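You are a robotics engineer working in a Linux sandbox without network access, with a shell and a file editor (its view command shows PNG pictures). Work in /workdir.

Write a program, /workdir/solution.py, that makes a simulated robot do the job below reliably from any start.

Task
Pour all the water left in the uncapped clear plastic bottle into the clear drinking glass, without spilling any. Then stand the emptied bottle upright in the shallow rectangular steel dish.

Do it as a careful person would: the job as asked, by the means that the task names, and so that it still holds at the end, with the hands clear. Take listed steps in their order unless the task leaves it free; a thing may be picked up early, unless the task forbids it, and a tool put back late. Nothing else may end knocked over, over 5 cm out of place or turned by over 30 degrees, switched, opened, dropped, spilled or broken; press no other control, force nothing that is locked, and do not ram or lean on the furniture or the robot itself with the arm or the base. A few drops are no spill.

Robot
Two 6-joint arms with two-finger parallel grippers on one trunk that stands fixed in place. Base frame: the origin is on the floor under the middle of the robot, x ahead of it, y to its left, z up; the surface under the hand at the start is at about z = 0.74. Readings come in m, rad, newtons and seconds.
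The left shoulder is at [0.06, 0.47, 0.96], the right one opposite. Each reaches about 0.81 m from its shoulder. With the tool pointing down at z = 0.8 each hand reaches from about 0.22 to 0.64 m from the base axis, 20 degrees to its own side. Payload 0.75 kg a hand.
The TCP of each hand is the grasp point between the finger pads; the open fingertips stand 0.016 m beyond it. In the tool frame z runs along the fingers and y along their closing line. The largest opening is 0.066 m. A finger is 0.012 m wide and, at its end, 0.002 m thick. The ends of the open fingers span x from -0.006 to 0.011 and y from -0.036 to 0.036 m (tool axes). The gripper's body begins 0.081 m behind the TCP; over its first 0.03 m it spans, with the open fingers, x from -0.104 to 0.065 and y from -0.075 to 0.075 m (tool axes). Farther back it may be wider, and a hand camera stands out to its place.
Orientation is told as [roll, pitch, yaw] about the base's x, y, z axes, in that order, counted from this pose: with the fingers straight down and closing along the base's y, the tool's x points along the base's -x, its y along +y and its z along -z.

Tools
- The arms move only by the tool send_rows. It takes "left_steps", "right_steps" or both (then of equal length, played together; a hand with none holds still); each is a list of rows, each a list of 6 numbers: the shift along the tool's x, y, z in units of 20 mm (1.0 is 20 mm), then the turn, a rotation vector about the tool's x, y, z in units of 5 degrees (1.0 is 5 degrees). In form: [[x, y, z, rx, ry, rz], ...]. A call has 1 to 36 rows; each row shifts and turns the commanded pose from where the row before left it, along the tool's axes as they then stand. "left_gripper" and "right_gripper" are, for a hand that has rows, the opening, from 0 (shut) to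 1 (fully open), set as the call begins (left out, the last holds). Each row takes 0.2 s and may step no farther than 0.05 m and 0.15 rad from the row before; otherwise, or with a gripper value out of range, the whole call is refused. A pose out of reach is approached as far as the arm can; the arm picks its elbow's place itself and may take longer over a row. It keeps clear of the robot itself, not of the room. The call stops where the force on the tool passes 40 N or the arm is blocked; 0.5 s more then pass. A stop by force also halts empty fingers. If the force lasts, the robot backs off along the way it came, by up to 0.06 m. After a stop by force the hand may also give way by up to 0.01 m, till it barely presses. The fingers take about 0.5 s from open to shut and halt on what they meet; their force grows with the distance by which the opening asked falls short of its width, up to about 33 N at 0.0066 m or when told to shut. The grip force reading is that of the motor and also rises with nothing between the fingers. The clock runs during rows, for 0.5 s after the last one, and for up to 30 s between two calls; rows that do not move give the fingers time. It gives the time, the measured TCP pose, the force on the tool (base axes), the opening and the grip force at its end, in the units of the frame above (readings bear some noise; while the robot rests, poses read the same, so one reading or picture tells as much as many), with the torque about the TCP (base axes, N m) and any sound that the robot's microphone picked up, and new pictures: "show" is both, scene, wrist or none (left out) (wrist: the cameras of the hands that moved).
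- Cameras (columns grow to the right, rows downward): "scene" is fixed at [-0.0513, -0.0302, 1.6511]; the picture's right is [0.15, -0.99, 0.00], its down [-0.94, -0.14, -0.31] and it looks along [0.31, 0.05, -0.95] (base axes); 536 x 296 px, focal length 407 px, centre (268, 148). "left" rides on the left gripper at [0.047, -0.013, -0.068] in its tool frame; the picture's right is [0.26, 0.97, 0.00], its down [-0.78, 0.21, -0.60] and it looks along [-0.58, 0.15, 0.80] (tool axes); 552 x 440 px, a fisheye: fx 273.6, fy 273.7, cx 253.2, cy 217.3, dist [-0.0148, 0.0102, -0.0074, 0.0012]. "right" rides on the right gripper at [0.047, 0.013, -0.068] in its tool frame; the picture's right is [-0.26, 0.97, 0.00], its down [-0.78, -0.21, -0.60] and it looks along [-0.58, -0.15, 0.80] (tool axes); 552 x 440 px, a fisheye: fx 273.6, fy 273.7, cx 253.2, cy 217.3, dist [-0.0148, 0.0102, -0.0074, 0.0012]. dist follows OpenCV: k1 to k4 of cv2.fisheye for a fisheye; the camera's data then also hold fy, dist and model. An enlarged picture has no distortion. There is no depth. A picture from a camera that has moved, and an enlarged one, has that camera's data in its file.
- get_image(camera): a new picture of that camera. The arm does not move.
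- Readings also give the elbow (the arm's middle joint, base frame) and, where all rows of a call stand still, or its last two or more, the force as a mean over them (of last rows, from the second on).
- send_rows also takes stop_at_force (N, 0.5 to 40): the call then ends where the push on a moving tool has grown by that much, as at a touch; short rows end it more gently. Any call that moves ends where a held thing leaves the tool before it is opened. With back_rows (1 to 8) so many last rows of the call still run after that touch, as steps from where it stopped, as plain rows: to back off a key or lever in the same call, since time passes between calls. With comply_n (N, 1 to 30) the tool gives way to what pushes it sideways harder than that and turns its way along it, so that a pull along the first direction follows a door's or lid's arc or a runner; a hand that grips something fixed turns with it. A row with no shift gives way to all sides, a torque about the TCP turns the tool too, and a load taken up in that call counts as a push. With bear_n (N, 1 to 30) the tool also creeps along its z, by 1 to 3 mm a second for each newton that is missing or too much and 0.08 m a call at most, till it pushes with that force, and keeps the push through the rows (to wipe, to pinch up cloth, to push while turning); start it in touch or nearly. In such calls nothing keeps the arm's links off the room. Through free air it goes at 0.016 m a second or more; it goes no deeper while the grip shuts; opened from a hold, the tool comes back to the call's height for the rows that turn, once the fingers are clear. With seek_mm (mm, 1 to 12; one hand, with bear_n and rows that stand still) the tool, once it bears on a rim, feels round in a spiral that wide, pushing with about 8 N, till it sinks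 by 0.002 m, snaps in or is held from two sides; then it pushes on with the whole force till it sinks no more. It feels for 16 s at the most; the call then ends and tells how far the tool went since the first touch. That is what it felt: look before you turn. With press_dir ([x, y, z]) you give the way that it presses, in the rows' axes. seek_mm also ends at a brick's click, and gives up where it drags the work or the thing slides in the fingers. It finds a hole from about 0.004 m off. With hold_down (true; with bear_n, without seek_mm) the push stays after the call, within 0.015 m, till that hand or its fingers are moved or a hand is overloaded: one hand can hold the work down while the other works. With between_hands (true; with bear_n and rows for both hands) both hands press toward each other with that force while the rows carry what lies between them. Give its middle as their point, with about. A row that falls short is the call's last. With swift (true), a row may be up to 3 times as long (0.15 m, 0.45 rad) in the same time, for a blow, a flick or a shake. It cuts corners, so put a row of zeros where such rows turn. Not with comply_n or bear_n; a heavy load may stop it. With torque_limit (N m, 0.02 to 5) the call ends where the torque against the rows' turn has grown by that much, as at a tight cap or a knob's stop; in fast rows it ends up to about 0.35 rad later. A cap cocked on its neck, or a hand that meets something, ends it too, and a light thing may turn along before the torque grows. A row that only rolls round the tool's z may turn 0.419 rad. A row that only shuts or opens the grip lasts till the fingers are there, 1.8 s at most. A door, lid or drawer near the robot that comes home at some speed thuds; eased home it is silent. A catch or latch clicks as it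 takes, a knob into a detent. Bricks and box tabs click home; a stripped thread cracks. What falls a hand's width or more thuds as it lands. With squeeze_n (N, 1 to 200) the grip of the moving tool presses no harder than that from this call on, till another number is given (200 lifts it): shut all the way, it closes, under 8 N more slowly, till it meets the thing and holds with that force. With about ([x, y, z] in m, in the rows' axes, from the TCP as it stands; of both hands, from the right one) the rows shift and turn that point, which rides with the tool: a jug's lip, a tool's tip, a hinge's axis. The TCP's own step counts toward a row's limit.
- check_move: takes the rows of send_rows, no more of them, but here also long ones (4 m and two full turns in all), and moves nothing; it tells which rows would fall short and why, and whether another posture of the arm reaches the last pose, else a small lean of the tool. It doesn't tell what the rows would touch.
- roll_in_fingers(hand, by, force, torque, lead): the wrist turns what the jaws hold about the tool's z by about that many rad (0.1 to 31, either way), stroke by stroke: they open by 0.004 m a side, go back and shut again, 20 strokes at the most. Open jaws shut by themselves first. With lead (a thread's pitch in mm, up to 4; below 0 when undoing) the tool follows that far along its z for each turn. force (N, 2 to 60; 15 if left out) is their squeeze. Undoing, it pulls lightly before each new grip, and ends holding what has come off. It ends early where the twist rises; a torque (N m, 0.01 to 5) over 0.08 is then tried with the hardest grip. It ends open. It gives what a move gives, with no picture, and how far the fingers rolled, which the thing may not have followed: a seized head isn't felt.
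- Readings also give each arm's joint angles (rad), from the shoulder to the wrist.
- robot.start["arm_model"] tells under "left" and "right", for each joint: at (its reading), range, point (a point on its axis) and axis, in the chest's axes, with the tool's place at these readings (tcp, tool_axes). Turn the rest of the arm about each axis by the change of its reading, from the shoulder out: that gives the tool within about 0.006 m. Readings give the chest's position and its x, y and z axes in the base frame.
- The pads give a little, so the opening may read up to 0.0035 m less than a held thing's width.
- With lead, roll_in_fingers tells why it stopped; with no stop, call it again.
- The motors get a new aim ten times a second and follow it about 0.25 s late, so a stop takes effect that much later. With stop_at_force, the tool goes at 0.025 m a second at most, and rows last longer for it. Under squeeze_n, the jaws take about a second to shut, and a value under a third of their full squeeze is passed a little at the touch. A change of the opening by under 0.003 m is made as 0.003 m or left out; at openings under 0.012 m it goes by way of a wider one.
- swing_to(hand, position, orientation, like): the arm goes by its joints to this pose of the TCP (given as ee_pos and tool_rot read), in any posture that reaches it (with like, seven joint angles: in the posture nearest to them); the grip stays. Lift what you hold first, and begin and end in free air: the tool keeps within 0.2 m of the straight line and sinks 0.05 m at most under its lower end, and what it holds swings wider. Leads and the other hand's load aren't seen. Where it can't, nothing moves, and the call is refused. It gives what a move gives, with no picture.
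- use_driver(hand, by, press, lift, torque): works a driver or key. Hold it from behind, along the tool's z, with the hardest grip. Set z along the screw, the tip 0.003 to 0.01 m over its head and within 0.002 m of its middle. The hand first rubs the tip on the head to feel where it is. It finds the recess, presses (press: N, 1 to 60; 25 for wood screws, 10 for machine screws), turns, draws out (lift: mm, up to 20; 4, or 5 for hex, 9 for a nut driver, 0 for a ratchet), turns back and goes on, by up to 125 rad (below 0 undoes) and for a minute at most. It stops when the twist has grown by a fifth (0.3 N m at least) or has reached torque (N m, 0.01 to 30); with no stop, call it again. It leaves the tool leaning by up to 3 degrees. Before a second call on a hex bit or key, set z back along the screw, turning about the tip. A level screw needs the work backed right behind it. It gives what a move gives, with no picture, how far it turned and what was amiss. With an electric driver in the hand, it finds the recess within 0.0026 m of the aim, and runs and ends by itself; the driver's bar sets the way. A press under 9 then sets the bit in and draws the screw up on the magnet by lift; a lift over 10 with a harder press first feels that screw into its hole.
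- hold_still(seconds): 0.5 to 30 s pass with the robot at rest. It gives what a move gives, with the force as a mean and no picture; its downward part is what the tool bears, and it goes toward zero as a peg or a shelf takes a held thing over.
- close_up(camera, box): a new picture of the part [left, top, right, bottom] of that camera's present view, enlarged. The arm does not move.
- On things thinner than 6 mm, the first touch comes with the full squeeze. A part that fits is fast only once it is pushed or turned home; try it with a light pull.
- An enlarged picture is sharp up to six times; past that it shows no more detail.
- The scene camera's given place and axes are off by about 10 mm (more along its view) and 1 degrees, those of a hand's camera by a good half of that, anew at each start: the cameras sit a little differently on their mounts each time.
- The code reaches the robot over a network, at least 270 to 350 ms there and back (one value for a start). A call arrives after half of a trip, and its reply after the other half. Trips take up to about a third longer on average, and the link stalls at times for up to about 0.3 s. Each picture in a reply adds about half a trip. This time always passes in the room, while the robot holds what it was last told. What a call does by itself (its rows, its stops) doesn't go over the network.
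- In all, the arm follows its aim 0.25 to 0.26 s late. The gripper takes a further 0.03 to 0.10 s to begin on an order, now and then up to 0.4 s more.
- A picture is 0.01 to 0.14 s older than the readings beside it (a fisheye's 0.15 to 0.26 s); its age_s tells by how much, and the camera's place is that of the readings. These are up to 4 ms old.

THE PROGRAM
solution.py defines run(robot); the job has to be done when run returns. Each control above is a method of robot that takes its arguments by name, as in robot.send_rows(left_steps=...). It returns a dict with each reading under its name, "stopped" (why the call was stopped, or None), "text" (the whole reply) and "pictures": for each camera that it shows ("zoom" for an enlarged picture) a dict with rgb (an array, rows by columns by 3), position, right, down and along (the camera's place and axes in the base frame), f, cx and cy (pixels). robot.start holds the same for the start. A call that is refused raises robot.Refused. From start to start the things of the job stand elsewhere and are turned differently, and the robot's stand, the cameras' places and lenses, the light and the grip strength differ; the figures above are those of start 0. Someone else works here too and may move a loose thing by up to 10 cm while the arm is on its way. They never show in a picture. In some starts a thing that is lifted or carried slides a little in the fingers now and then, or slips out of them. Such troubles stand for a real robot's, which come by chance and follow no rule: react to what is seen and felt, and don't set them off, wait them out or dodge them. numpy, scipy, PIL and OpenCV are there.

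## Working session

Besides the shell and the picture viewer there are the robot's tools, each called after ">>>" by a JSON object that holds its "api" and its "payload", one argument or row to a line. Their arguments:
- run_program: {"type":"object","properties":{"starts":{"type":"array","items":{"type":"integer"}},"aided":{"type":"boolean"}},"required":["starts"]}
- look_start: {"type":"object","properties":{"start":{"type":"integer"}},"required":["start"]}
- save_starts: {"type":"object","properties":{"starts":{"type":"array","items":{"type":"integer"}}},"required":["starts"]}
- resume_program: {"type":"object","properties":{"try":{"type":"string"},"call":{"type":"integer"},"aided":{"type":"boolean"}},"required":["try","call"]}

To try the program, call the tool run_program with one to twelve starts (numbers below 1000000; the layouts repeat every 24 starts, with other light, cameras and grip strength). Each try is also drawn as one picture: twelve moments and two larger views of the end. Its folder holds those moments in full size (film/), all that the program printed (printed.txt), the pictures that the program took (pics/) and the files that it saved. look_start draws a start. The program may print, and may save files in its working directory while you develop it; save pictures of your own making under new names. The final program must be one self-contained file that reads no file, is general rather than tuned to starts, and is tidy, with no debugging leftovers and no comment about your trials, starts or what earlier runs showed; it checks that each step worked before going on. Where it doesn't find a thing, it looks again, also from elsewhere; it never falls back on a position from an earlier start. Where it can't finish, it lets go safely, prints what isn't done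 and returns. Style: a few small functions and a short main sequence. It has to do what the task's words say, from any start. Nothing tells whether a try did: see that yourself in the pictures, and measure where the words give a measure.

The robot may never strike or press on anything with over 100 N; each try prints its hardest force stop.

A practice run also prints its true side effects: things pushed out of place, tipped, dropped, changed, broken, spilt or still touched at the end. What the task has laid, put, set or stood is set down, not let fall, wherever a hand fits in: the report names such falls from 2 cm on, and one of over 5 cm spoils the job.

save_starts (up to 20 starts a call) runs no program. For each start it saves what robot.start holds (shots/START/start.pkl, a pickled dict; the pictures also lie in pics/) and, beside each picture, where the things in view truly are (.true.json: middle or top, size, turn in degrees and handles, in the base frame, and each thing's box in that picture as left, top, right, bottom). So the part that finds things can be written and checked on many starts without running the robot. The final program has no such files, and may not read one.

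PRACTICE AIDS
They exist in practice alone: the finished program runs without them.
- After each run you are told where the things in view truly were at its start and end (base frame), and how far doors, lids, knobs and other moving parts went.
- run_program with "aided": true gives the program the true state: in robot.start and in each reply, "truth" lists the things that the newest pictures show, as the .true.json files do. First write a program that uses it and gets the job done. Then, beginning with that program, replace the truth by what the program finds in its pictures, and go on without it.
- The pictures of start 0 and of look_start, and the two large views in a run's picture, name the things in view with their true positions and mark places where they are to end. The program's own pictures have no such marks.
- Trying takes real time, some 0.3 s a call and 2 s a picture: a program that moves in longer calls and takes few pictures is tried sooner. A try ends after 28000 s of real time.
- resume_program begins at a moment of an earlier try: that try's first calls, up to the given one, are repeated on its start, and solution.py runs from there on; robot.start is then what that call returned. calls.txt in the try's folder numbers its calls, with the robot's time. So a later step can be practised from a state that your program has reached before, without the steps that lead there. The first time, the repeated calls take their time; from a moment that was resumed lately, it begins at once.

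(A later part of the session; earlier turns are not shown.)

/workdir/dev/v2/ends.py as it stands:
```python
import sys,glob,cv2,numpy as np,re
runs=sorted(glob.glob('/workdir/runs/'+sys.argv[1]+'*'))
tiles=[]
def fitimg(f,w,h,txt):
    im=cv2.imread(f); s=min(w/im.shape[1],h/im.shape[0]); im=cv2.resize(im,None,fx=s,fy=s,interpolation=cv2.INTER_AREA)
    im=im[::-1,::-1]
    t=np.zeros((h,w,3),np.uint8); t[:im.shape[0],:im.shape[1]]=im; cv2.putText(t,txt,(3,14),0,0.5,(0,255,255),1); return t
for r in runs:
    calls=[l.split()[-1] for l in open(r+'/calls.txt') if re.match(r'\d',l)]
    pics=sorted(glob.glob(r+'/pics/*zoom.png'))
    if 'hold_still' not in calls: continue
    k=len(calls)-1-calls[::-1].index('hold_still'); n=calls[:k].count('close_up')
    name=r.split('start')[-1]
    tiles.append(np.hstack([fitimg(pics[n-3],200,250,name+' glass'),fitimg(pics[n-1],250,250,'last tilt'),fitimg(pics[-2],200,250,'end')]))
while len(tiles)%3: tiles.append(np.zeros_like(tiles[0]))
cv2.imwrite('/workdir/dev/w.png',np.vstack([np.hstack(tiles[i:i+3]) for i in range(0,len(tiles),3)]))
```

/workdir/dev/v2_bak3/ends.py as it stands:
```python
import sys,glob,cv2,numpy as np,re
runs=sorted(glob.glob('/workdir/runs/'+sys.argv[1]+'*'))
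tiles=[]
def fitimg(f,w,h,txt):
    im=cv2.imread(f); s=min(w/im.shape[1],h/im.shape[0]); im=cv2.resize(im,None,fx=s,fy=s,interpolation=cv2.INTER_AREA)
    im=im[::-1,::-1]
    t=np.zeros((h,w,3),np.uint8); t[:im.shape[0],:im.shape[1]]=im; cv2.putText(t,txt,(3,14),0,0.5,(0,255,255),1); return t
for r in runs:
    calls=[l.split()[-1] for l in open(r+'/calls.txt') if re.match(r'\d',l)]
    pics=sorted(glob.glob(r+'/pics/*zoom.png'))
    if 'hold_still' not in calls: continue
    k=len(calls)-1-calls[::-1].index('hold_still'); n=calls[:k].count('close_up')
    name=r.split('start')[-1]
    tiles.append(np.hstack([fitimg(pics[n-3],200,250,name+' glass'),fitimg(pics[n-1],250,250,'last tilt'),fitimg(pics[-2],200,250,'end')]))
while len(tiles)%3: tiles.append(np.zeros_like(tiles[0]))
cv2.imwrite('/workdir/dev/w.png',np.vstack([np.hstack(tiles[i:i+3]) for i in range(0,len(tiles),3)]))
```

View /workdir/dev/w.png

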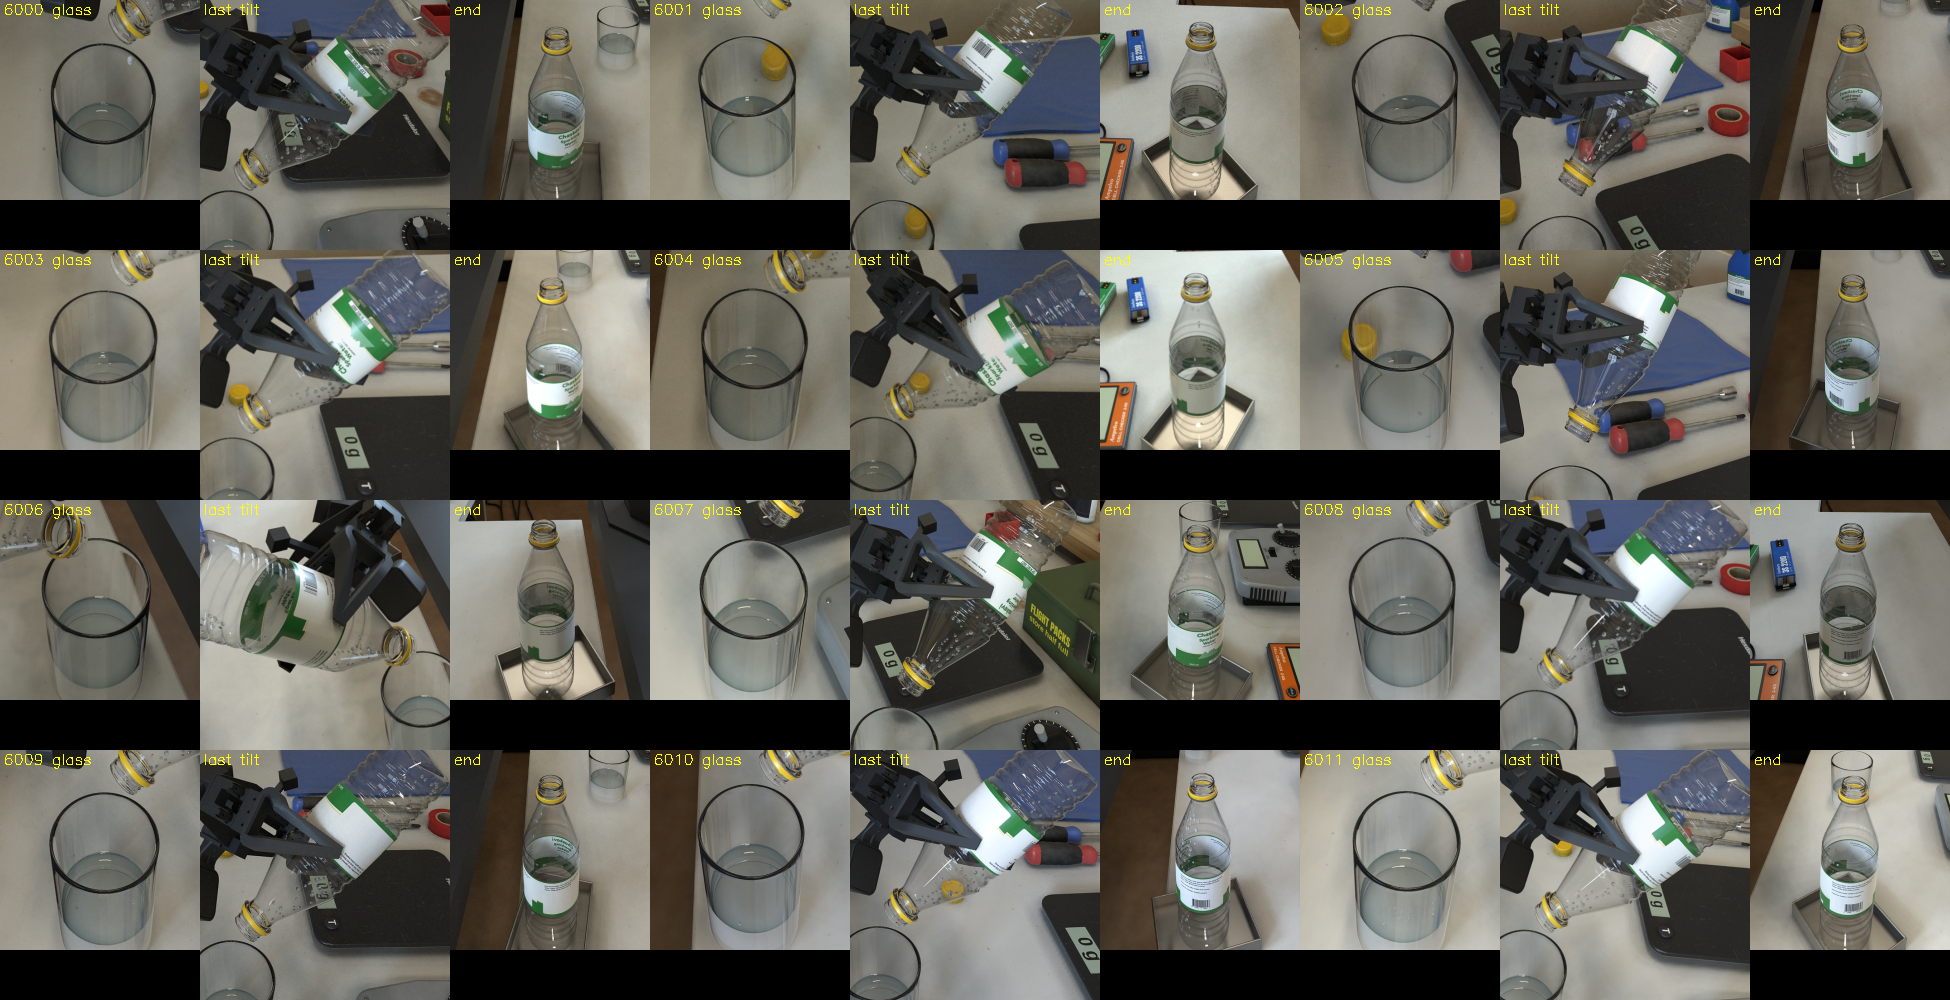

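>>> {"api": "run_program", "payload": {
  "starts": [73212,145213,217214,289215,361216,433217,505218,577219,649220,721221,793222,865223]
}}

```text
start 73212: the program ran to its end; ended at 303 s after 160 calls; force stops 0; side effects: none; picture: runs/045_start73212/film.png
truly, at the start (base frame, m): water bottle middle [0.402, 0.102, 0.846], turned 32.0 degrees; tumbler middle [0.276, 0.354, 0.786], turned 81.0 degrees; steel parts dish top [0.312, -0.212, 0.742], turned 64.0 degrees; kitchen scale tare button middle [0.479, 0.285, 0.759], slid to -0.0 (shut 0.0, open 0.002); steel parts dish middle [0.312, -0.212, 0.75], turned 64.0 degrees; lid middle [0.35, 0.45, 0.746], turned -90.0 degrees; throttle stick middle [0.568, 0.147, 0.806], turned to -26.0 degrees (shut -26.0, open 26.0); checker step key middle [0.512, -0.138, 0.759], slid to -0.0 (shut 0.0, open 0.002); kitchen scale middle [0.565, 0.34, 0.749], turned -90.0 degrees; elevator stick middle [0.582, 0.053, 0.81], turned to 0.0 degrees (shut 0.0, open 26.0); cell checker middle [0.53, -0.11, 0.749], turned -90.0 degrees; rudder gimbal middle [0.582, 0.147, 0.777], turned to 0.0 degrees (shut 0.0, open 26.0); aileron gimbal middle [0.582, 0.053, 0.777], turned to 0.0 degrees (shut 0.0, open 26.0); radio transmitter middle [0.584, 0.1, 0.768], turned -90.0 degrees; steel box latch middle [0.695, 0.23, 0.817], turned to -0.0 degrees (shut 0.0, open 110.0); cross screwdriver middle [0.575, 0.505, 0.755], turned -2.0 degrees
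truly, at the end (base frame, m): water bottle middle [0.317, -0.209, 0.849], turned 50.0 degrees; tumbler middle [0.276, 0.354, 0.786], turned 81.0 degrees; steel parts dish top [0.313, -0.212, 0.742], turned 64.0 degrees; steel parts dish middle [0.313, -0.212, 0.75], turned 64.0 degrees; checker step key middle [0.512, -0.138, 0.759], slid to -0.0 (shut 0.0, open 0.002); three-cell battery pack middle [0.528, -0.346, 0.754], turned -76.0 degrees; transmitter power switch middle [0.542, 0.105, 0.79], slid to 0.0 (shut 0.0, open 0.01); elevator stick middle [0.582, 0.053, 0.81], turned to 0.0 degrees (shut 0.0, open 26.0); cell checker middle [0.53, -0.11, 0.749], turned -90.0 degrees; throttle stick middle [0.568, 0.147, 0.806], turned to -26.0 degrees (shut -26.0, open 26.0); four-cell battery pack middle [0.6, -0.331, 0.754], turned -99.0 degrees; aileron gimbal middle [0.582, 0.053, 0.777], turned to 0.0 degrees (shut 0.0, open 26.0); radio transmitter middle [0.584, 0.1, 0.768], turned -90.0 degrees
truly, parts that move: kitchen scale tare button slides from 0 (shut) to 2 (open) mm: -0 at the start, -0 to -0 on the way, -0 at the end; throttle stick turns from -26 (shut) to 26 (open) degrees: -26 at the start, -26 to -26 on the way, -26 at the end; checker step key slides from 0 (shut) to 2 (open) mm: -0 at the start, -0 to -0 on the way, -0 at the end; elevator stick turns from 0 (shut) to 26 (open) degrees: 0 at the start, 0 to 0 on the way, 0 at the end; rudder gimbal turns from 0 (shut) to 26 (open) degrees: 0 at the start, 0 to 0 on the way, 0 at the end; aileron gimbal turns from 0 (shut) to 26 (open) degrees: 0 at the start, 0 to 0 on the way, 0 at the end; steel box latch turns from 0 (shut) to 110 (open) degrees: -0 at the start, -0 to -0 on the way, -0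 at the end; transmitter power switch slides from 0 (shut) to 10 (open) mm: 0 at the start, 0 to 0 on the way, 0 at the end

start 145213: the program ran to its end; ended at 318 s after 163 calls; force stops 0; side effects: none; picture: runs/045_start145213/film.png
truly, at the start (base frame, m): water bottle middle [0.405, 0.047, 0.846], turned 19.0 degrees; tumbler middle [0.265, 0.296, 0.786], turned -165.0 degrees; steel parts dish top [0.366, -0.239, 0.742], turned 12.0 degrees; steel parts dish middle [0.366, -0.239, 0.75], turned 12.0 degrees; kitchen scale tare button middle [0.479, 0.285, 0.759], slid to -0.0 (shut 0.0, open 0.002); cell checker middle [0.53, -0.11, 0.749], turned -90.0 degrees; elevator stick middle [0.582, 0.053, 0.81], turned to 0.0 degrees (shut 0.0, open 26.0); rudder gimbal middle [0.582, 0.147, 0.777], turned to 0.0 degrees (shut 0.0, open 26.0); radio transmitter middle [0.584, 0.1, 0.768], turned -90.0 degrees
truly, at the end (base frame, m): water bottle middle [0.368, -0.24, 0.849], turned 18.0 degrees; tumbler middle [0.265, 0.296, 0.786], turned -165.0 degrees; steel parts dish top [0.366, -0.239, 0.742], turned 12.0 degrees; steel parts dish middle [0.366, -0.239, 0.75], turned 12.0 degrees; three-cell battery pack middle [0.528, -0.346, 0.754], turned -76.0 degrees; checker step key middle [0.512, -0.138, 0.759], slid to -0.0 (shut 0.0, open 0.002); elevator stick middle [0.582, 0.053, 0.81], turned to 0.0 degrees (shut 0.0, open 26.0); four-cell battery pack middle [0.6, -0.331, 0.754], turned -99.0 degrees; cell checker middle [0.53, -0.11, 0.749], turned -90.0 degrees; throttle stick middle [0.568, 0.147, 0.806], turned to -26.0 degrees (shut -26.0, open 26.0); aileron gimbal middle [0.582, 0.053, 0.777], turned to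 0.0 degrees (shut 0.0, open 26.0); motor hold switch middle [0.628, 0.034, 0.804], turned to 18.0 degrees (shut -18.0, open 18.0); radio transmitter middle [0.584, 0.1, 0.768], turned -90.0 degrees; checker lead middle [0.599, -0.15, 0.743]; checker plug middle [0.629, -0.206, 0.745], turned 175.0 degrees; rudder gimbal middle [0.582, 0.147, 0.777], turned to 0.0 degrees (shut 0.0, open 26.0)
truly, parts that move: kitchen scale tare button slides from 0 (shut) to 2 (open) mm: -0 at the start, -0 to -0 on the way, -0 at the end; elevator stick turns from 0 (shut) to 26 (open) degrees: 0 at the start, 0 to 0 on the way, 0 at the end; rudder gimbal turns from 0 (shut) to 26 (open) degrees: 0 at the start, 0 to 0 on the way, 0 at the end; throttle stick turns from -26 (shut) to 26 (open) degrees: -26 at the start, -26 to -26 on the way, -26 at the end; transmitter power switch slides from 0 (shut) to 10 (open) mm: 0 at the start, 0 to 0 on the way, 0 at the end; aileron gimbal turns from 0 (shut) to 26 (open) degrees: 0 at the start, 0 to 0 on the way, 0 at the end; steel box latch turns from 0 (shut) to 110 (open) degrees: -0 at the start, -0 to -0 on the way, -0 at the end; motor hold switch turns from -18 (shut) to 18 (open) degrees: 18 at the start, 18 to 18 on the way, 18 at the end

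start 217214: the program ran to its end; ended at 396 s after 217 calls; force stops 0; side effects: none; picture: runs/045_start217214/film.png
truly, at the start (base frame, m): water bottle middle [0.304, 0.041, 0.846], turned -2.0 degrees; tumbler middle [0.228, 0.185, 0.786], turned 173.0 degrees; steel parts dish top [0.345, -0.14, 0.742], turned -113.0 degrees; steel parts dish middle [0.345, -0.14, 0.75], turned -113.0 degrees; cell checker middle [0.53, -0.11, 0.749], turned -90.0 degrees; elevator stick middle [0.582, 0.053, 0.81], turned to 0.0 degrees (shut 0.0, open 26.0); kitchen scale tare button middle [0.479, 0.285, 0.759], slid to -0.0 (shut 0.0, open 0.002); radio transmitter middle [0.584, 0.1, 0.768], turned -90.0 degrees; rudder gimbal middle [0.582, 0.147, 0.777], turned to 0.0 degrees (shut 0.0, open 26.0)
truly, at the end (base frame, m): water bottle middle [0.344, -0.138, 0.849], turned 52.0 degrees; tumbler middle [0.228, 0.185, 0.786], turned 173.0 degrees; steel parts dish top [0.345, -0.14, 0.742], turned -113.0 degrees; steel parts dish middle [0.345, -0.14, 0.75], turned -113.0 degrees; cell checker middle [0.53, -0.11, 0.749], turned -90.0 degrees; elevator stick middle [0.582, 0.053, 0.81], turned to 0.0 degrees (shut 0.0, open 26.0); aileron gimbal middle [0.582, 0.053, 0.777], turned to 0.0 degrees (shut 0.0, open 26.0); three-cell battery pack middle [0.528, -0.346, 0.754], turned -76.0 degrees; radio transmitter middle [0.584, 0.1, 0.768], turned -90.0 degrees; checker lead middle [0.599, -0.15, 0.743]
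truly, parts that move: elevator stick turns from 0 (shut) to 26 (open) degrees: 0 at the start, 0 to 0 on the way, 0 at the end; kitchen scale tare button slides from 0 (shut) to 2 (open) mm: -0 at the start, -0 to -0 on the way, -0 at the end; rudder gimbal turns from 0 (shut) to 26 (open) degrees: 0 at the start, 0 to 0 on the way, 0 at the end; steel box latch turns from 0 (shut) to 110 (open) degrees: -0 at the start, -0 to -0 on the way, -0 at the end; throttle stick turns from -26 (shut) to 26 (open) degrees: -26 at the start, -26 to -26 on the way, -26 at the end; aileron gimbal turns from 0 (shut) to 26 (open) degrees: 0 at the start, 0 to 0 on the way, 0 at the end; transmitter power switch slides from 0 (shut) to 10 (open) mm: 0 at the start, 0 to 0 on the way, 0 at the end; checker step key slides from 0 (shut) to 2 (open) mm: -0 at the start, -0 to -0 on the way, -0 at the end

start 289215: the program ran to its end; ended at 228 s after 117 calls; force stops 0; side effects: none; picture: runs/045_start289215/film.png
truly, at the start (base frame, m): water bottle middle [0.367, -0.015, 0.846], turned -33.0 degrees; tumbler middle [0.325, 0.175, 0.786], turned 9.0 degrees; steel parts dish top [0.318, -0.184, 0.742], turned -160.0 degrees; steel parts dish middle [0.318, -0.184, 0.75], turned -160.0 degrees; checker step key middle [0.512, -0.138, 0.759], slid to -0.0 (shut 0.0, open 0.002); throttle stick middle [0.568, 0.147, 0.806], turned to -26.0 degrees (shut -26.0, open 26.0); cell checker middle [0.53, -0.11, 0.749], turned -90.0 degrees; kitchen scale tare button middle [0.479, 0.285, 0.759], slid to -0.0 (shut 0.0, open 0.002); elevator stick middle [0.582, 0.053, 0.81], turned to 0.0 degrees (shut 0.0, open 26.0); radio transmitter middle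 [0.584, 0.1, 0.768], turned -90.0 degrees; rudder gimbal middle [0.582, 0.147, 0.777], turned to 0.0 degrees (shut 0.0, open 26.0); aileron gimbal middle [0.582, 0.053, 0.777], turned to 0.0 degrees (shut 0.0, open 26.0); checker lead middle [0.599, -0.15, 0.743]; three-cell battery pack middle [0.528, -0.345, 0.754], turned -76.0 degrees; checker plug middle [0.629, -0.206, 0.745], turned 175.0 degrees; lid middle [0.35, 0.45, 0.746], turned -90.0 degrees
truly, at the end (base frame, m): water bottle middle [0.321, -0.186, 0.849], turned -36.0 degrees; tumbler middle [0.325, 0.175, 0.786], turned 9.0 degrees; steel parts dish top [0.318, -0.184, 0.742], turned -160.0 degrees; steel parts dish middle [0.318, -0.184, 0.75], turned -160.0 degrees; checker step key middle [0.512, -0.138, 0.759], slid to -0.0 (shut 0.0, open 0.002); cell checker middle [0.53, -0.11, 0.749], turned -90.0 degrees; three-cell battery pack middle [0.528, -0.345, 0.754], turned -76.0 degrees; elevator stick middle [0.582, 0.053, 0.81], turned to 0.0 degrees (shut 0.0, open 26.0)
truly, parts that move: checker step key slides from 0 (shut) to 2 (open) mm: -0 at the start, -0 to -0 on the way, -0 at the end; throttle stick turns from -26 (shut) to 26 (open) degrees: -26 at the start, -26 to -26 on the way, -26 at the end; kitchen scale tare button slides from 0 (shut) to 2 (open) mm: -0 at the start, -0 to -0 on the way, -0 at the end; elevator stick turns from 0 (shut) to 26 (open) degrees: 0 at the start, 0 to 0 on the way, 0 at the end; rudder gimbal turns from 0 (shut) to 26 (open) degrees: 0 at the start, 0 to 0 on the way, 0 at the end; aileron gimbal turns from 0 (shut) to 26 (open) degrees: 0 at the start, 0 to 0 on the way, 0 at the end; steel box latch turns from 0 (shut) to 110 (open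) degrees: -0 at the start, -0 to -0 on the way, -0 at the end; transmitter power switch slides from 0 (shut) to 10 (open) mm: 0 at the start, 0 to 0 on the way, 0 at the end

start 361216: the program ran to its end; ended at 229 s after 115 calls; force stops 0; side effects: none; picture: runs/045_start361216/film.png
truly, at the start (base frame, m): water bottle middle [0.341, 0.068, 0.846], turned -129.0 degrees; tumbler middle [0.407, 0.363, 0.786], turned -151.0 degrees; steel parts dish top [0.307, -0.188, 0.742], turned -13.0 degrees; steel parts dish middle [0.307, -0.188, 0.75], turned -13.0 degrees; kitchen scale tare button middle [0.529, 0.285, 0.759], slid to -0.0 (shut 0.0, open 0.002)
truly, at the end (base frame, m): water bottle middle [0.308, -0.188, 0.849], turned -145.0 degrees; tumbler middle [0.407, 0.363, 0.786], turned -151.0 degrees; steel parts dish top [0.307, -0.188, 0.742], turned -13.0 degrees; steel parts dish middle [0.307, -0.188, 0.75], turned -13.0 degrees; cell checker middle [0.58, -0.11, 0.749], turned -90.0 degrees
truly, parts that move: kitchen scale tare button slides from 0 (shut) to 2 (open) mm: -0 at the start, -0 to -0 on the way, -0 at the end; rudder gimbal turns from 0 (shut) to 26 (open) degrees: 0 at the start, 0 to 0 on the way, 0 at the end; elevator stick turns from 0 (shut) to 26 (open) degrees: 0 at the start, 0 to 0 on the way, 0 at the end; aileron gimbal turns from 0 (shut) to 26 (open) degrees: 0 at the start, 0 to 0 on the way, 0 at the end; checker step key slides from 0 (shut) to 2 (open) mm: -0 at the start, -0 to -0 on the way, -0 at the end; steel box latch turns from 0 (shut) to 110 (open) degrees: -0 at the start, -0 to -0 on the way, -0 at the end; steel box lid turns from 0 (shut) to 100 (open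) degrees: -0 at the start, -0 to -0 on the way, -0 at the end; transmitter power switch slides from 0 (shut) to 10 (open) mm: 0 at the start, 0 to 0 on the way, 0 at the end

start 433217: the program ran to its end; ended at 314 s after 161 calls; force stops 0; side effects: none; picture: runs/045_start433217/film.png
truly, at the start (base frame, m): water bottle middle [0.256, 0.033, 0.846], turned -161.0 degrees; tumbler middle [0.333, 0.296, 0.786], turned 27.0 degrees; steel parts dish top [0.305, -0.235, 0.742], turned -104.0 degrees; checker step key middle [0.512, -0.138, 0.759], slid to -0.0 (shut 0.0, open 0.002); steel parts dish middle [0.305, -0.235, 0.75], turned -104.0 degrees; throttle stick middle [0.568, 0.147, 0.806], turned to -26.0 degrees (shut -26.0, open 26.0); cell checker middle [0.53, -0.11, 0.749], turned -90.0 degrees; kitchen scale tare button middle [0.479, 0.285, 0.759], slid to -0.0 (shut 0.0, open 0.002); elevator stick middle [0.582, 0.053, 0.81], turned to 0.0 degrees (shut 0.0, open 26.0); radio transmitter middle [0.584, 0.1, 0.768], turned -90.0 degrees; rudder gimbal middle [0.582, 0.147, 0.777], turned to 0.0 degrees (shut 0.0, open 26.0); aileron gimbal middle [0.582, 0.053, 0.777], turned to 0.0 degrees (shut 0.0, open 26.0); checker lead middle [0.599, -0.15, 0.743]; lid middle [0.35, 0.45, 0.746], turned -90.0 degrees; kitchen scale middle [0.565, 0.34, 0.749], turned -90.0 degrees; checker plug middle [0.629, -0.206, 0.745], turned 175.0 degrees
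truly, at the end (base frame, m): water bottle middle [0.31, -0.232, 0.849], turned 172.0 degrees; tumbler middle [0.333, 0.296, 0.786], turned 27.0 degrees; steel parts dish top [0.306, -0.234, 0.742], turned -104.0 degrees; steel parts dish middle [0.306, -0.234, 0.75], turned -104.0 degrees; three-cell battery pack middle [0.528, -0.345, 0.754], turned -76.0 degrees; checker step key middle [0.512, -0.138, 0.759], slid to -0.0 (shut 0.0, open 0.002); elevator stick middle [0.582, 0.053, 0.81], turned to 0.0 degrees (shut 0.0, open 26.0); transmitter power switch middle [0.542, 0.105, 0.79], slid to 0.0 (shut 0.0, open 0.01); cell checker middle [0.53, -0.11, 0.749], turned -90.0 degrees
truly, parts that move: checker step key slides from 0 (shut) to 2 (open) mm: -0 at the start, -0 to -0 on the way, -0 at the end; throttle stick turns from -26 (shut) to 26 (open) degrees: -26 at the start, -26 to -26 on the way, -26 at the end; kitchen scale tare button slides from 0 (shut) to 2 (open) mm: -0 at the start, -0 to -0 on the way, -0 at the end; elevator stick turns from 0 (shut) to 26 (open) degrees: 0 at the start, 0 to 0 on the way, 0 at the end; rudder gimbal turns from 0 (shut) to 26 (open) degrees: 0 at the start, 0 to 0 on the way, 0 at the end; aileron gimbal turns from 0 (shut) to 26 (open) degrees: 0 at the start, 0 to 0 on the way, 0 at the end; steel box latch turns from 0 (shut) to 110 (open) degrees: -0 at the start, -0 to -0 on the way, -0 at the end; transmitter power switch slides from 0 (shut) to 10 (open) mm: 0 at the start, 0 to 0 on the way, 0 at the end

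start 505218: the program ran to its end; ended at 229 s after 117 calls; force stops 0; side effects: none; picture: runs/045_start505218/film.png
truly, at the start (base frame, m): water bottle middle [0.236, 0.021, 0.846], turned 80.0 degrees; tumbler middle [0.317, 0.312, 0.786], turned -164.0 degrees; steel parts dish top [0.299, -0.213, 0.742], turned 46.0 degrees; kitchen scale tare button middle [0.479, 0.285, 0.759], slid to -0.0 (shut 0.0, open 0.002); throttle stick middle [0.568, 0.147, 0.806], turned to -26.0 degrees (shut -26.0, open 26.0); rudder gimbal middle [0.582, 0.147, 0.777], turned to 0.0 degrees (shut 0.0, open 26.0); steel parts dish middle [0.299, -0.213, 0.75], turned 46.0 degrees; radio transmitter middle [0.584, 0.1, 0.768], turned -90.0 degrees; elevator stick middle [0.582, 0.053, 0.81], turned to 0.0 degrees (shut 0.0, open 26.0); lid middle [0.35, 0.45, 0.746], turned -90.0 degrees; kitchen scale middle [0.565, 0.34, 0.749], turned -90.0 degrees; aileron gimbal middle [0.582, 0.053, 0.777], turned to 0.0 degrees (shut 0.0, open 26.0); checker step key middle [0.512, -0.138, 0.759], slid to -0.0 (shut 0.0, open 0.002); cell checker middle [0.53, -0.11, 0.749], turned -90.0 degrees; steel box latch middle [0.695, 0.23, 0.817], turned to -0.0 degrees (shut 0.0, open 110.0)
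truly, at the end (base frame, m): water bottle middle [0.299, -0.213, 0.849], turned 128.0 degrees; tumbler middle [0.317, 0.312, 0.786], turned -164.0 degrees; steel parts dish top [0.299, -0.213, 0.742], turned 46.0 degrees; steel parts dish middle [0.299, -0.213, 0.75], turned 46.0 degrees; checker step key middle [0.512, -0.138, 0.759], slid to -0.0 (shut 0.0, open 0.002); cell checker middle [0.53, -0.11, 0.749], turned -90.0 degrees; three-cell battery pack middle [0.528, -0.345, 0.754], turned -76.0 degrees
truly, parts that move: kitchen scale tare button slides from 0 (shut) to 2 (open) mm: -0 at the start, -0 to -0 on the way, -0 at the end; throttle stick turns from -26 (shut) to 26 (open) degrees: -26 at the start, -26 to -26 on the way, -26 at the end; rudder gimbal turns from 0 (shut) to 26 (open) degrees: 0 at the start, 0 to 0 on the way, 0 at the end; elevator stick turns from 0 (shut) to 26 (open) degrees: 0 at the start, 0 to 0 on the way, 0 at the end; aileron gimbal turns from 0 (shut) to 26 (open) degrees: 0 at the start, 0 to 0 on the way, 0 at the end; checker step key slides from 0 (shut) to 2 (open) mm: -0 at the start, -0 to -0 on the way, -0 at the end; steel box latch turns from 0 (shut) to 110 (open) degrees: -0 at the start, -0 to -0 on the way, -0 at the end; transmitter power switch slides from 0 (shut) to 10 (open) mm: 0 at the start, 0 to 0 on the way, 0 at the end

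start 577219: the program ran to its end; ended at 308 s after 162 calls; force stops 0; side effects: none; picture: runs/045_start577219/film.png
truly, at the start (base frame, m): water bottle middle [0.432, -0.005, 0.846], turned -64.0 degrees; tumbler middle [0.392, 0.144, 0.786], turned 124.0 degrees; steel parts dish top [0.426, -0.25, 0.742], turned 172.0 degrees; throttle stick middle [0.618, 0.147, 0.806], turned to -26.0 degrees (shut -26.0, open 26.0); elevator stick middle [0.632, 0.053, 0.81], turned to 0.0 degrees (shut 0.0, open 26.0); radio transmitter middle [0.634, 0.1, 0.768], turned -90.0 degrees; steel parts dish middle [0.426, -0.25, 0.75], turned 172.0 degrees; kitchen scale tare button middle [0.529, 0.285, 0.759], slid to -0.0 (shut 0.0, open 0.002); aileron gimbal middle [0.632, 0.053, 0.777], turned to 0.0 degrees (shut 0.0, open 26.0); rudder gimbal middle [0.632, 0.147, 0.777], turned to 0.0 degrees (shut 0.0, open 26.0); cell checker middle [0.58, -0.11, 0.749], turned -90.0 degrees
truly, at the end (base frame, m): water bottle middle [0.426, -0.25, 0.849], turned -69.0 degrees; tumbler middle [0.392, 0.144, 0.786], turned 124.0 degrees; steel parts dish top [0.426, -0.25, 0.742], turned 172.0 degrees; steel parts dish middle [0.426, -0.25, 0.75], turned 172.0 degrees; three-cell battery pack middle [0.578, -0.345, 0.754], turned -76.0 degrees; checker step key middle [0.562, -0.138, 0.759], slid to -0.0 (shut 0.0, open 0.002); four-cell battery pack middle [0.65, -0.33, 0.754], turned -99.0 degrees; elevator stick middle [0.632, 0.053, 0.81], turned to 0.0 degrees (shut 0.0, open 26.0); cell checker middle [0.58, -0.11, 0.749], turned -90.0 degrees; throttle stick middle [0.618, 0.147, 0.806], turned to -26.0 degrees (shut -26.0, open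 26.0); aileron gimbal middle [0.632, 0.053, 0.777], turned to 0.0 degrees (shut 0.0, open 26.0); checker lead middle [0.649, -0.15, 0.743]; checker plug middle [0.679, -0.206, 0.745], turned 175.0 degrees; radio transmitter middle [0.634, 0.1, 0.768], turned -90.0 degrees
truly, parts that move: throttle stick turns from -26 (shut) to 26 (open) degrees: -26 at the start, -26 to -26 on the way, -26 at the end; elevator stick turns from 0 (shut) to 26 (open) degrees: 0 at the start, 0 to 0 on the way, 0 at the end; kitchen scale tare button slides from 0 (shut) to 2 (open) mm: -0 at the start, -0 to -0 on the way, -0 at the end; aileron gimbal turns from 0 (shut) to 26 (open) degrees: 0 at the start, 0 to 0 on the way, 0 at the end; rudder gimbal turns from 0 (shut) to 26 (open) degrees: 0 at the start, 0 to 0 on the way, 0 at the end; checker step key slides from 0 (shut) to 2 (open) mm: -0 at the start, -0 to -0 on the way, -0 at the end; steel box latch turns from 0 (shut) to 110 (open) degrees: -0 at the start, -0 to -0 on the way, -0 at the end; tester knob turns from -120 (shut) to 120 (open) degrees: 0 at the start, 0 to 0 on the way, 0 at the end

start 649220: the program ran to its end; ended at 302 s after 157 calls; force stops 0; side effects: none; picture: runs/045_start649220/film.png
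truly, at the start (base frame, m): water bottle middle [0.291, 0.116, 0.846], turned -154.0 degrees; tumbler middle [0.247, 0.224, 0.786], turned 100.0 degrees; steel parts dish top [0.365, -0.207, 0.742], turned -180.0 degrees; kitchen scale tare button middle [0.479, 0.285, 0.759], slid to -0.0 (shut 0.0, open 0.002); throttle stick middle [0.568, 0.147, 0.806], turned to -26.0 degrees (shut -26.0, open 26.0); transmitter power switch middle [0.542, 0.105, 0.79], slid to 0.0 (shut 0.0, open 0.01); rudder gimbal middle [0.582, 0.147, 0.777], turned to 0.0 degrees (shut 0.0, open 26.0); radio transmitter middle [0.584, 0.1, 0.768], turned -90.0 degrees; steel parts dish middle [0.365, -0.207, 0.75], turned -180.0 degrees; lid middle [0.35, 0.45, 0.746], turned -90.0 degrees; elevator stick middle [0.582, 0.053, 0.81], turned to 0.0 degrees (shut 0.0, open 26.0); kitchen scale middle [0.565, 0.34, 0.749], turned -90.0 degrees; aileron gimbal middle [0.582, 0.053, 0.777], turned to 0.0 degrees (shut 0.0, open 26.0); cell checker middle [0.53, -0.11, 0.749], turned -90.0 degrees; steel box latch middle [0.695, 0.23, 0.817], turned to -0.0 degrees (shut 0.0, open 110.0)
truly, at the end (base frame, m): water bottle middle [0.369, -0.205, 0.849], turned -171.0 degrees; tumbler middle [0.247, 0.224, 0.786], turned 100.0 degrees; steel parts dish top [0.366, -0.207, 0.742], turned -180.0 degrees; steel parts dish middle [0.366, -0.207, 0.75], turned -180.0 degrees; elevator stick middle [0.582, 0.053, 0.81], turned to 0.0 degrees (shut 0.0, open 26.0); transmitter power switch middle [0.542, 0.105, 0.79], slid to 0.0 (shut 0.0, open 0.01); three-cell battery pack middle [0.528, -0.345, 0.754], turned -76.0 degrees; throttle stick middle [0.568, 0.147, 0.806], turned to -26.0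 degrees (shut -26.0, open 26.0); cell checker middle [0.53, -0.11, 0.749], turned -90.0 degrees; aileron gimbal middle [0.582, 0.053, 0.777], turned to 0.0 degrees (shut 0.0, open 26.0); radio transmitter middle [0.584, 0.1, 0.768], turned -90.0 degrees; motor hold switch middle [0.628, 0.034, 0.804], turned to 18.0 degrees (shut -18.0, open 18.0); four-cell battery pack middle [0.6, -0.33, 0.754], turned -99.0 degrees; rudder gimbal middle [0.582, 0.147, 0.777], turned to 0.0 degrees (shut 0.0, open 26.0); checker lead middle [0.599, -0.15, 0.743]; checker plug middle [0.629, -0.206, 0.745], turned 175.0 degrees
truly, parts that move: kitchen scale tare button slides from 0 (shut) to 2 (open) mm: -0 at the start, -0 to -0 on the way, -0 at the end; throttle stick turns from -26 (shut) to 26 (open) degrees: -26 at the start, -26 to -26 on the way, -26 at the end; transmitter power switch slides from 0 (shut) to 10 (open) mm: 0 at the start, 0 to 0 on the way, 0 at the end; rudder gimbal turns from 0 (shut) to 26 (open) degrees: 0 at the start, 0 to 0 on the way, 0 at the end; elevator stick turns from 0 (shut) to 26 (open) degrees: 0 at the start, 0 to 0 on the way, 0 at the end; aileron gimbal turns from 0 (shut) to 26 (open) degrees: 0 at the start, 0 to 0 on the way, 0 at the end; steel box latch turns from 0 (shut) to 110 (open) degrees: -0 at the start, -0 to -0 on the way, -0 at the end; servo horn turns from -70 (shut) to 70 (open) degrees: 22 at the start, 22 to 22 on the way, 22 at the end

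start 721221: the program ran to its end; ended at 321 s after 158 calls; force stops 0; side effects: none; picture: runs/045_start721221/film.png
truly, at the start (base frame, m): water bottle middle [0.24, 0.005, 0.846], turned -45.0 degrees; tumbler middle [0.341, 0.289, 0.786], turned -77.0 degrees; steel parts dish top [0.338, -0.235, 0.742], turned -176.0 degrees; steel parts dish middle [0.338, -0.235, 0.75], turned -176.0 degrees; cell checker middle [0.53, -0.11, 0.749], turned -90.0 degrees; elevator stick middle [0.582, 0.053, 0.81], turned to 0.0 degrees (shut 0.0, open 26.0); aileron gimbal middle [0.582, 0.053, 0.777], turned to 0.0 degrees (shut 0.0, open 26.0); checker lead middle [0.599, -0.15, 0.743]; radio transmitter middle [0.584, 0.1, 0.768], turned -90.0 degrees; kitchen scale tare button middle [0.479, 0.285, 0.759], slid to -0.0 (shut 0.0, open 0.002); three-cell battery pack middle [0.528, -0.345, 0.754], turned -76.0 degrees; checker plug middle [0.629, -0.206, 0.745], turned 175.0 degrees; rudder gimbal middle [0.582, 0.147, 0.777], turned to 0.0 degrees (shut 0.0, open 26.0)
truly, at the end (base frame, m): water bottle middle [0.339, -0.234, 0.849], turned -80.0 degrees; tumbler middle [0.341, 0.289, 0.786], turned -77.0 degrees; steel parts dish top [0.339, -0.235, 0.742], turned -176.0 degrees; steel parts dish middle [0.339, -0.235, 0.75], turned -176.0 degrees; three-cell battery pack middle [0.528, -0.345, 0.754], turned -76.0 degrees; checker step key middle [0.512, -0.138, 0.759], slid to -0.0 (shut 0.0, open 0.002); elevator stick middle [0.582, 0.053, 0.81], turned to 0.0 degrees (shut 0.0, open 26.0); transmitter power switch middle [0.542, 0.105, 0.79], slid to 0.0 (shut 0.0, open 0.01); cell checker middle [0.53, -0.11, 0.749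], turned -90.0 degrees; throttle stick middle [0.568, 0.147, 0.806], turned to -26.0 degrees (shut -26.0, open 26.0); four-cell battery pack middle [0.6, -0.33, 0.754], turned -99.0 degrees; aileron gimbal middle [0.582, 0.053, 0.777], turned to 0.0 degrees (shut 0.0, open 26.0); motor hold switch middle [0.628, 0.034, 0.804], turned to 18.0 degrees (shut -18.0, open 18.0); radio transmitter middle [0.584, 0.1, 0.768], turned -90.0 degrees; checker lead middle [0.599, -0.15, 0.743]; rudder gimbal middle [0.582, 0.147, 0.777], turned to 0.0 degrees (shut 0.0, open 26.0)
truly, parts that move: elevator stick turns from 0 (shut) to 26 (open) degrees: 0 at the start, 0 to 0 on the way, 0 at the end; aileron gimbal turns from 0 (shut) to 26 (open) degrees: 0 at the start, 0 to 0 on the way, 0 at the end; kitchen scale tare button slides from 0 (shut) to 2 (open) mm: -0 at the start, -0 to -0 on the way, -0 at the end; rudder gimbal turns from 0 (shut) to 26 (open) degrees: 0 at the start, 0 to 0 on the way, 0 at the end; steel box latch turns from 0 (shut) to 110 (open) degrees: -0 at the start, -0 to -0 on the way, -0 at the end; throttle stick turns from -26 (shut) to 26 (open) degrees: -26 at the start, -26 to -26 on the way, -26 at the end; transmitter power switch slides from 0 (shut) to 10 (open) mm: 0 at the start, 0 to 0 on the way, 0 at the end; left case latch turns from 0 (shut) to 146 (open) degrees: 146 at the start, 146 to 146 on the way, 146 at the end

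start 793222: the program ran to its end; ended at 230 s after 123 calls; force stops 0; side effects: none; picture: runs/045_start793222/film.png
truly, at the start (base frame, m): water bottle middle [0.384, -0.024, 0.846], turned 60.0 degrees; tumbler middle [0.291, 0.174, 0.786], turned 82.0 degrees; steel parts dish top [0.29, -0.159, 0.742], turned -111.0 degrees; steel parts dish middle [0.29, -0.159, 0.75], turned -111.0 degrees; kitchen scale tare button middle [0.479, 0.285, 0.759], slid to -0.0 (shut 0.0, open 0.002); elevator stick middle [0.582, 0.053, 0.81], turned to 0.0 degrees (shut 0.0, open 26.0); radio transmitter middle [0.584, 0.1, 0.768], turned -90.0 degrees; rudder gimbal middle [0.582, 0.147, 0.777], turned to 0.0 degrees (shut 0.0, open 26.0); aileron gimbal middle [0.582, 0.053, 0.777], turned to 0.0 degrees (shut 0.0, open 26.0); cell checker middle [0.53, -0.11, 0.749], turned -90.0 degrees; kitchen scale middle [0.565, 0.34, 0.749], turned -90.0 degrees; lid middle [0.35, 0.45, 0.746], turned -90.0 degrees; three-cell battery pack middle [0.528, -0.345, 0.754], turned -76.0 degrees; steel box latch middle [0.695, 0.23, 0.817], turned to -0.0 degrees (shut 0.0, open 110.0); checker lead middle [0.599, -0.15, 0.743]
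truly, at the end (base frame, m): water bottle middle [0.289, -0.154, 0.849], turned 36.0 degrees; tumbler middle [0.291, 0.174, 0.786], turned 82.0 degrees; steel parts dish top [0.29, -0.159, 0.742], turned -111.0 degrees; steel parts dish middle [0.29, -0.159, 0.75], turned -111.0 degrees; cell checker middle [0.53, -0.11, 0.749], turned -90.0 degrees; elevator stick middle [0.582, 0.053, 0.81], turned to 0.0 degrees (shut 0.0, open 26.0); aileron gimbal middle [0.582, 0.053, 0.777], turned to 0.0 degrees (shut 0.0, open 26.0); checker lead middle [0.599, -0.15, 0.743]
truly, parts that move: kitchen scale tare button slides from 0 (shut) to 2 (open) mm: -0 at the start, -0 to -0 on the way, -0 at the end; elevator stick turns from 0 (shut) to 26 (open) degrees: 0 at the start, 0 to 0 on the way, 0 at the end; rudder gimbal turns from 0 (shut) to 26 (open) degrees: 0 at the start, 0 to 0 on the way, 0 at the end; aileron gimbal turns from 0 (shut) to 26 (open) degrees: 0 at the start, 0 to 0 on the way, 0 at the end; steel box latch turns from 0 (shut) to 110 (open) degrees: -0 at the start, -0 to -0 on the way, -0 at the end; throttle stick turns from -26 (shut) to 26 (open) degrees: -26 at the start, -26 to -26 on the way, -26 at the end; transmitter power switch slides from 0 (shut) to 10 (open) mm: 0 at the start, 0 to 0 on the way, 0 at the end; left case latch turns from 0 (shut) to 146 (open) degrees: 146 at the start, 146 to 146 on the way, 146 at the end

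start 865223: the program ran to its end; ended at 415 s after 229 calls; force stops 0; side effects: none; picture: runs/045_start865223/film.png
truly, at the start (base frame, m): water bottle middle [0.439, 0.084, 0.846], turned -153.0 degrees; tumbler middle [0.422, 0.262, 0.786], turned -53.0 degrees; steel parts dish top [0.423, -0.057, 0.742], turned 16.0 degrees; steel parts dish middle [0.423, -0.057, 0.75], turned 16.0 degrees; kitchen scale tare button middle [0.529, 0.285, 0.759], slid to -0.0 (shut 0.0, open 0.002); throttle stick middle [0.618, 0.147, 0.806], turned to -26.0 degrees (shut -26.0, open 26.0); checker step key middle [0.562, -0.138, 0.759], slid to -0.0 (shut 0.0, open 0.002); cell checker middle [0.58, -0.11, 0.749], turned -90.0 degrees; lid middle [0.4, 0.45, 0.746], turned -90.0 degrees; rudder gimbal middle [0.632, 0.147, 0.777], turned to 0.0 degrees (shut 0.0, open 26.0); radio transmitter middle [0.634, 0.1, 0.768], turned -90.0 degrees; aileron gimbal middle [0.632, 0.053, 0.777], turned to 0.0 degrees (shut 0.0, open 26.0); kitchen scale middle [0.615, 0.34, 0.749], turned -90.0 degrees; checker lead middle [0.649, -0.15, 0.743]; steel box latch middle [0.745, 0.23, 0.817], turned to -0.0 degrees (shut 0.0, open 110.0)
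truly, at the end (base frame, m): water bottle middle [0.422, -0.058, 0.849], turned -131.0 degrees; tumbler middle [0.422, 0.262, 0.786], turned -53.0 degrees; steel parts dish top [0.423, -0.057, 0.742], turned 16.0 degrees; steel parts dish middle [0.423, -0.057, 0.75], turned 16.0 degrees; elevator stick middle [0.632, 0.053, 0.81], turned to 0.0 degrees (shut 0.0, open 26.0); throttle stick middle [0.618, 0.147, 0.806], turned to -26.0 degrees (shut -26.0, open 26.0); checker step key middle [0.562, -0.138, 0.759], slid to -0.0 (shut 0.0, open 0.002); aileron gimbal middle [0.632, 0.053, 0.777], turned to 0.0 degrees (shut 0.0, open 26.0); cell checker middle [0.58, -0.11, 0.749], turned -90.0 degrees; radio transmitter middle [0.634, 0.1, 0.768], turned -90.0 degrees; three-cell battery pack middle [0.578, -0.346, 0.754], turned -76.0 degrees; rudder gimbal middle [0.632, 0.147, 0.777], turned to 0.0 degrees (shut 0.0, open 26.0); four-cell battery pack middle [0.65, -0.331, 0.754], turned -99.0 degrees; checker lead middle [0.649, -0.15, 0.743]
truly, parts that move: kitchen scale tare button slides from 0 (shut) to 2 (open) mm: -0 at the start, -0 to -0 on the way, -0 at the end; throttle stick turns from -26 (shut) to 26 (open) degrees: -26 at the start, -26 to -26 on the way, -26 at the end; checker step key slides from 0 (shut) to 2 (open) mm: -0 at the start, -0 to -0 on the way, -0 at the end; rudder gimbal turns from 0 (shut) to 26 (open) degrees: 0 at the start, 0 to 0 on the way, 0 at the end; aileron gimbal turns from 0 (shut) to 26 (open) degrees: 0 at the start, 0 to 0 on the way, 0 at the end; steel box latch turns from 0 (shut) to 110 (open) degrees: -0 at the start, -0 to -0 on the way, -0 at the end; left case latch turns from 0 (shut) to 146 (open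) degrees: 146 at the start, 146 to 146 on the way, 146 at the end; elevator stick turns from 0 (shut) to 26 (open) degrees: 0 at the start, 0 to 0 on the way, 0 at the end
```

```bash
cd /workdir/dev/v2; python ends.py 045; wc -c /workdir/runs/045*/printed.txt | tail -1; for r in /workdir/runs/04[45]*; do echo -n "$(basename $r | sed 's/.*start//'):$(grep -c hold_still $r/calls.txt) "; done; echo; head -5 /workdir/runs/045_start865223/calls.txt; for s in 217214 865223 577219; do echo $s; grep -E '^[0-9]' /workdir/runs/045_start$s/calls.txt | awk '{c=substr($NF,1,2); if(c=="sw")c="W"; else if(c=="se")c="r"; else if(c=="cl")c="."; else c="H"; printf "%s",c} END{print ""}'; done; ls /workdir/runs/045_start865223
```

```text
0 total
6000:1 6001:1 6002:1 6003:1 6004:1 6005:1 6006:1 6007:1 6008:1 6009:1 6010:1 6011:1 145213:1 217214:1 289215:1 361216:1 433217:1 505218:1 577219:1 649220:1 721221:1 73212:1 793222:1 865223:1 
1 2.5 s swing_to
2 4.9 s swing_to
3 7.7 s swing_to
4 8.0 s close_up
5 11.0 s close_up
217214
WWW......W....W..WW....Wr.r..r..r.rrrrrrr....r..rrrrrrrrW....Wr.r..r..r.rrrrrrr....rrrrrrrrW.....Wr.r..r..r.rrrrrr....r..rrrrrrW.....Wr.r..r..r.rrrrrr..WrW..rr...rr...rr...rr...rr...rr...HrrWrW..rr...r...rrr...rrrr...
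865223
WWW........W.....W...WW.W..WW....Wr.r..r..r.rrrrrrr....r..rrrrrrrrrW....Wr.r..r..r.rrrrrr....r..rrrrrrW....Wr.r..r..r.rrrrrrr....rrrrrrrrrW....Wr.r..r..r.rrrrrr..WrW..rr...rr...rr...rr...rr...rr...HrrWrW..r...r...rrrr...rrrrrr...
577219
WWW........W.....W...WW..WW.....Wr.r..r..r.rrrrrrr..WrW..rr...rr...rr...rr...rr...rr...HrrWrW..rrrrrrrrWW....WWr.r..r..r.rrrrrrr..WrrW..r...r...r...rrrr...rrrr...
calls.txt
film
film.png
pics
printed.txt
solution.py
```

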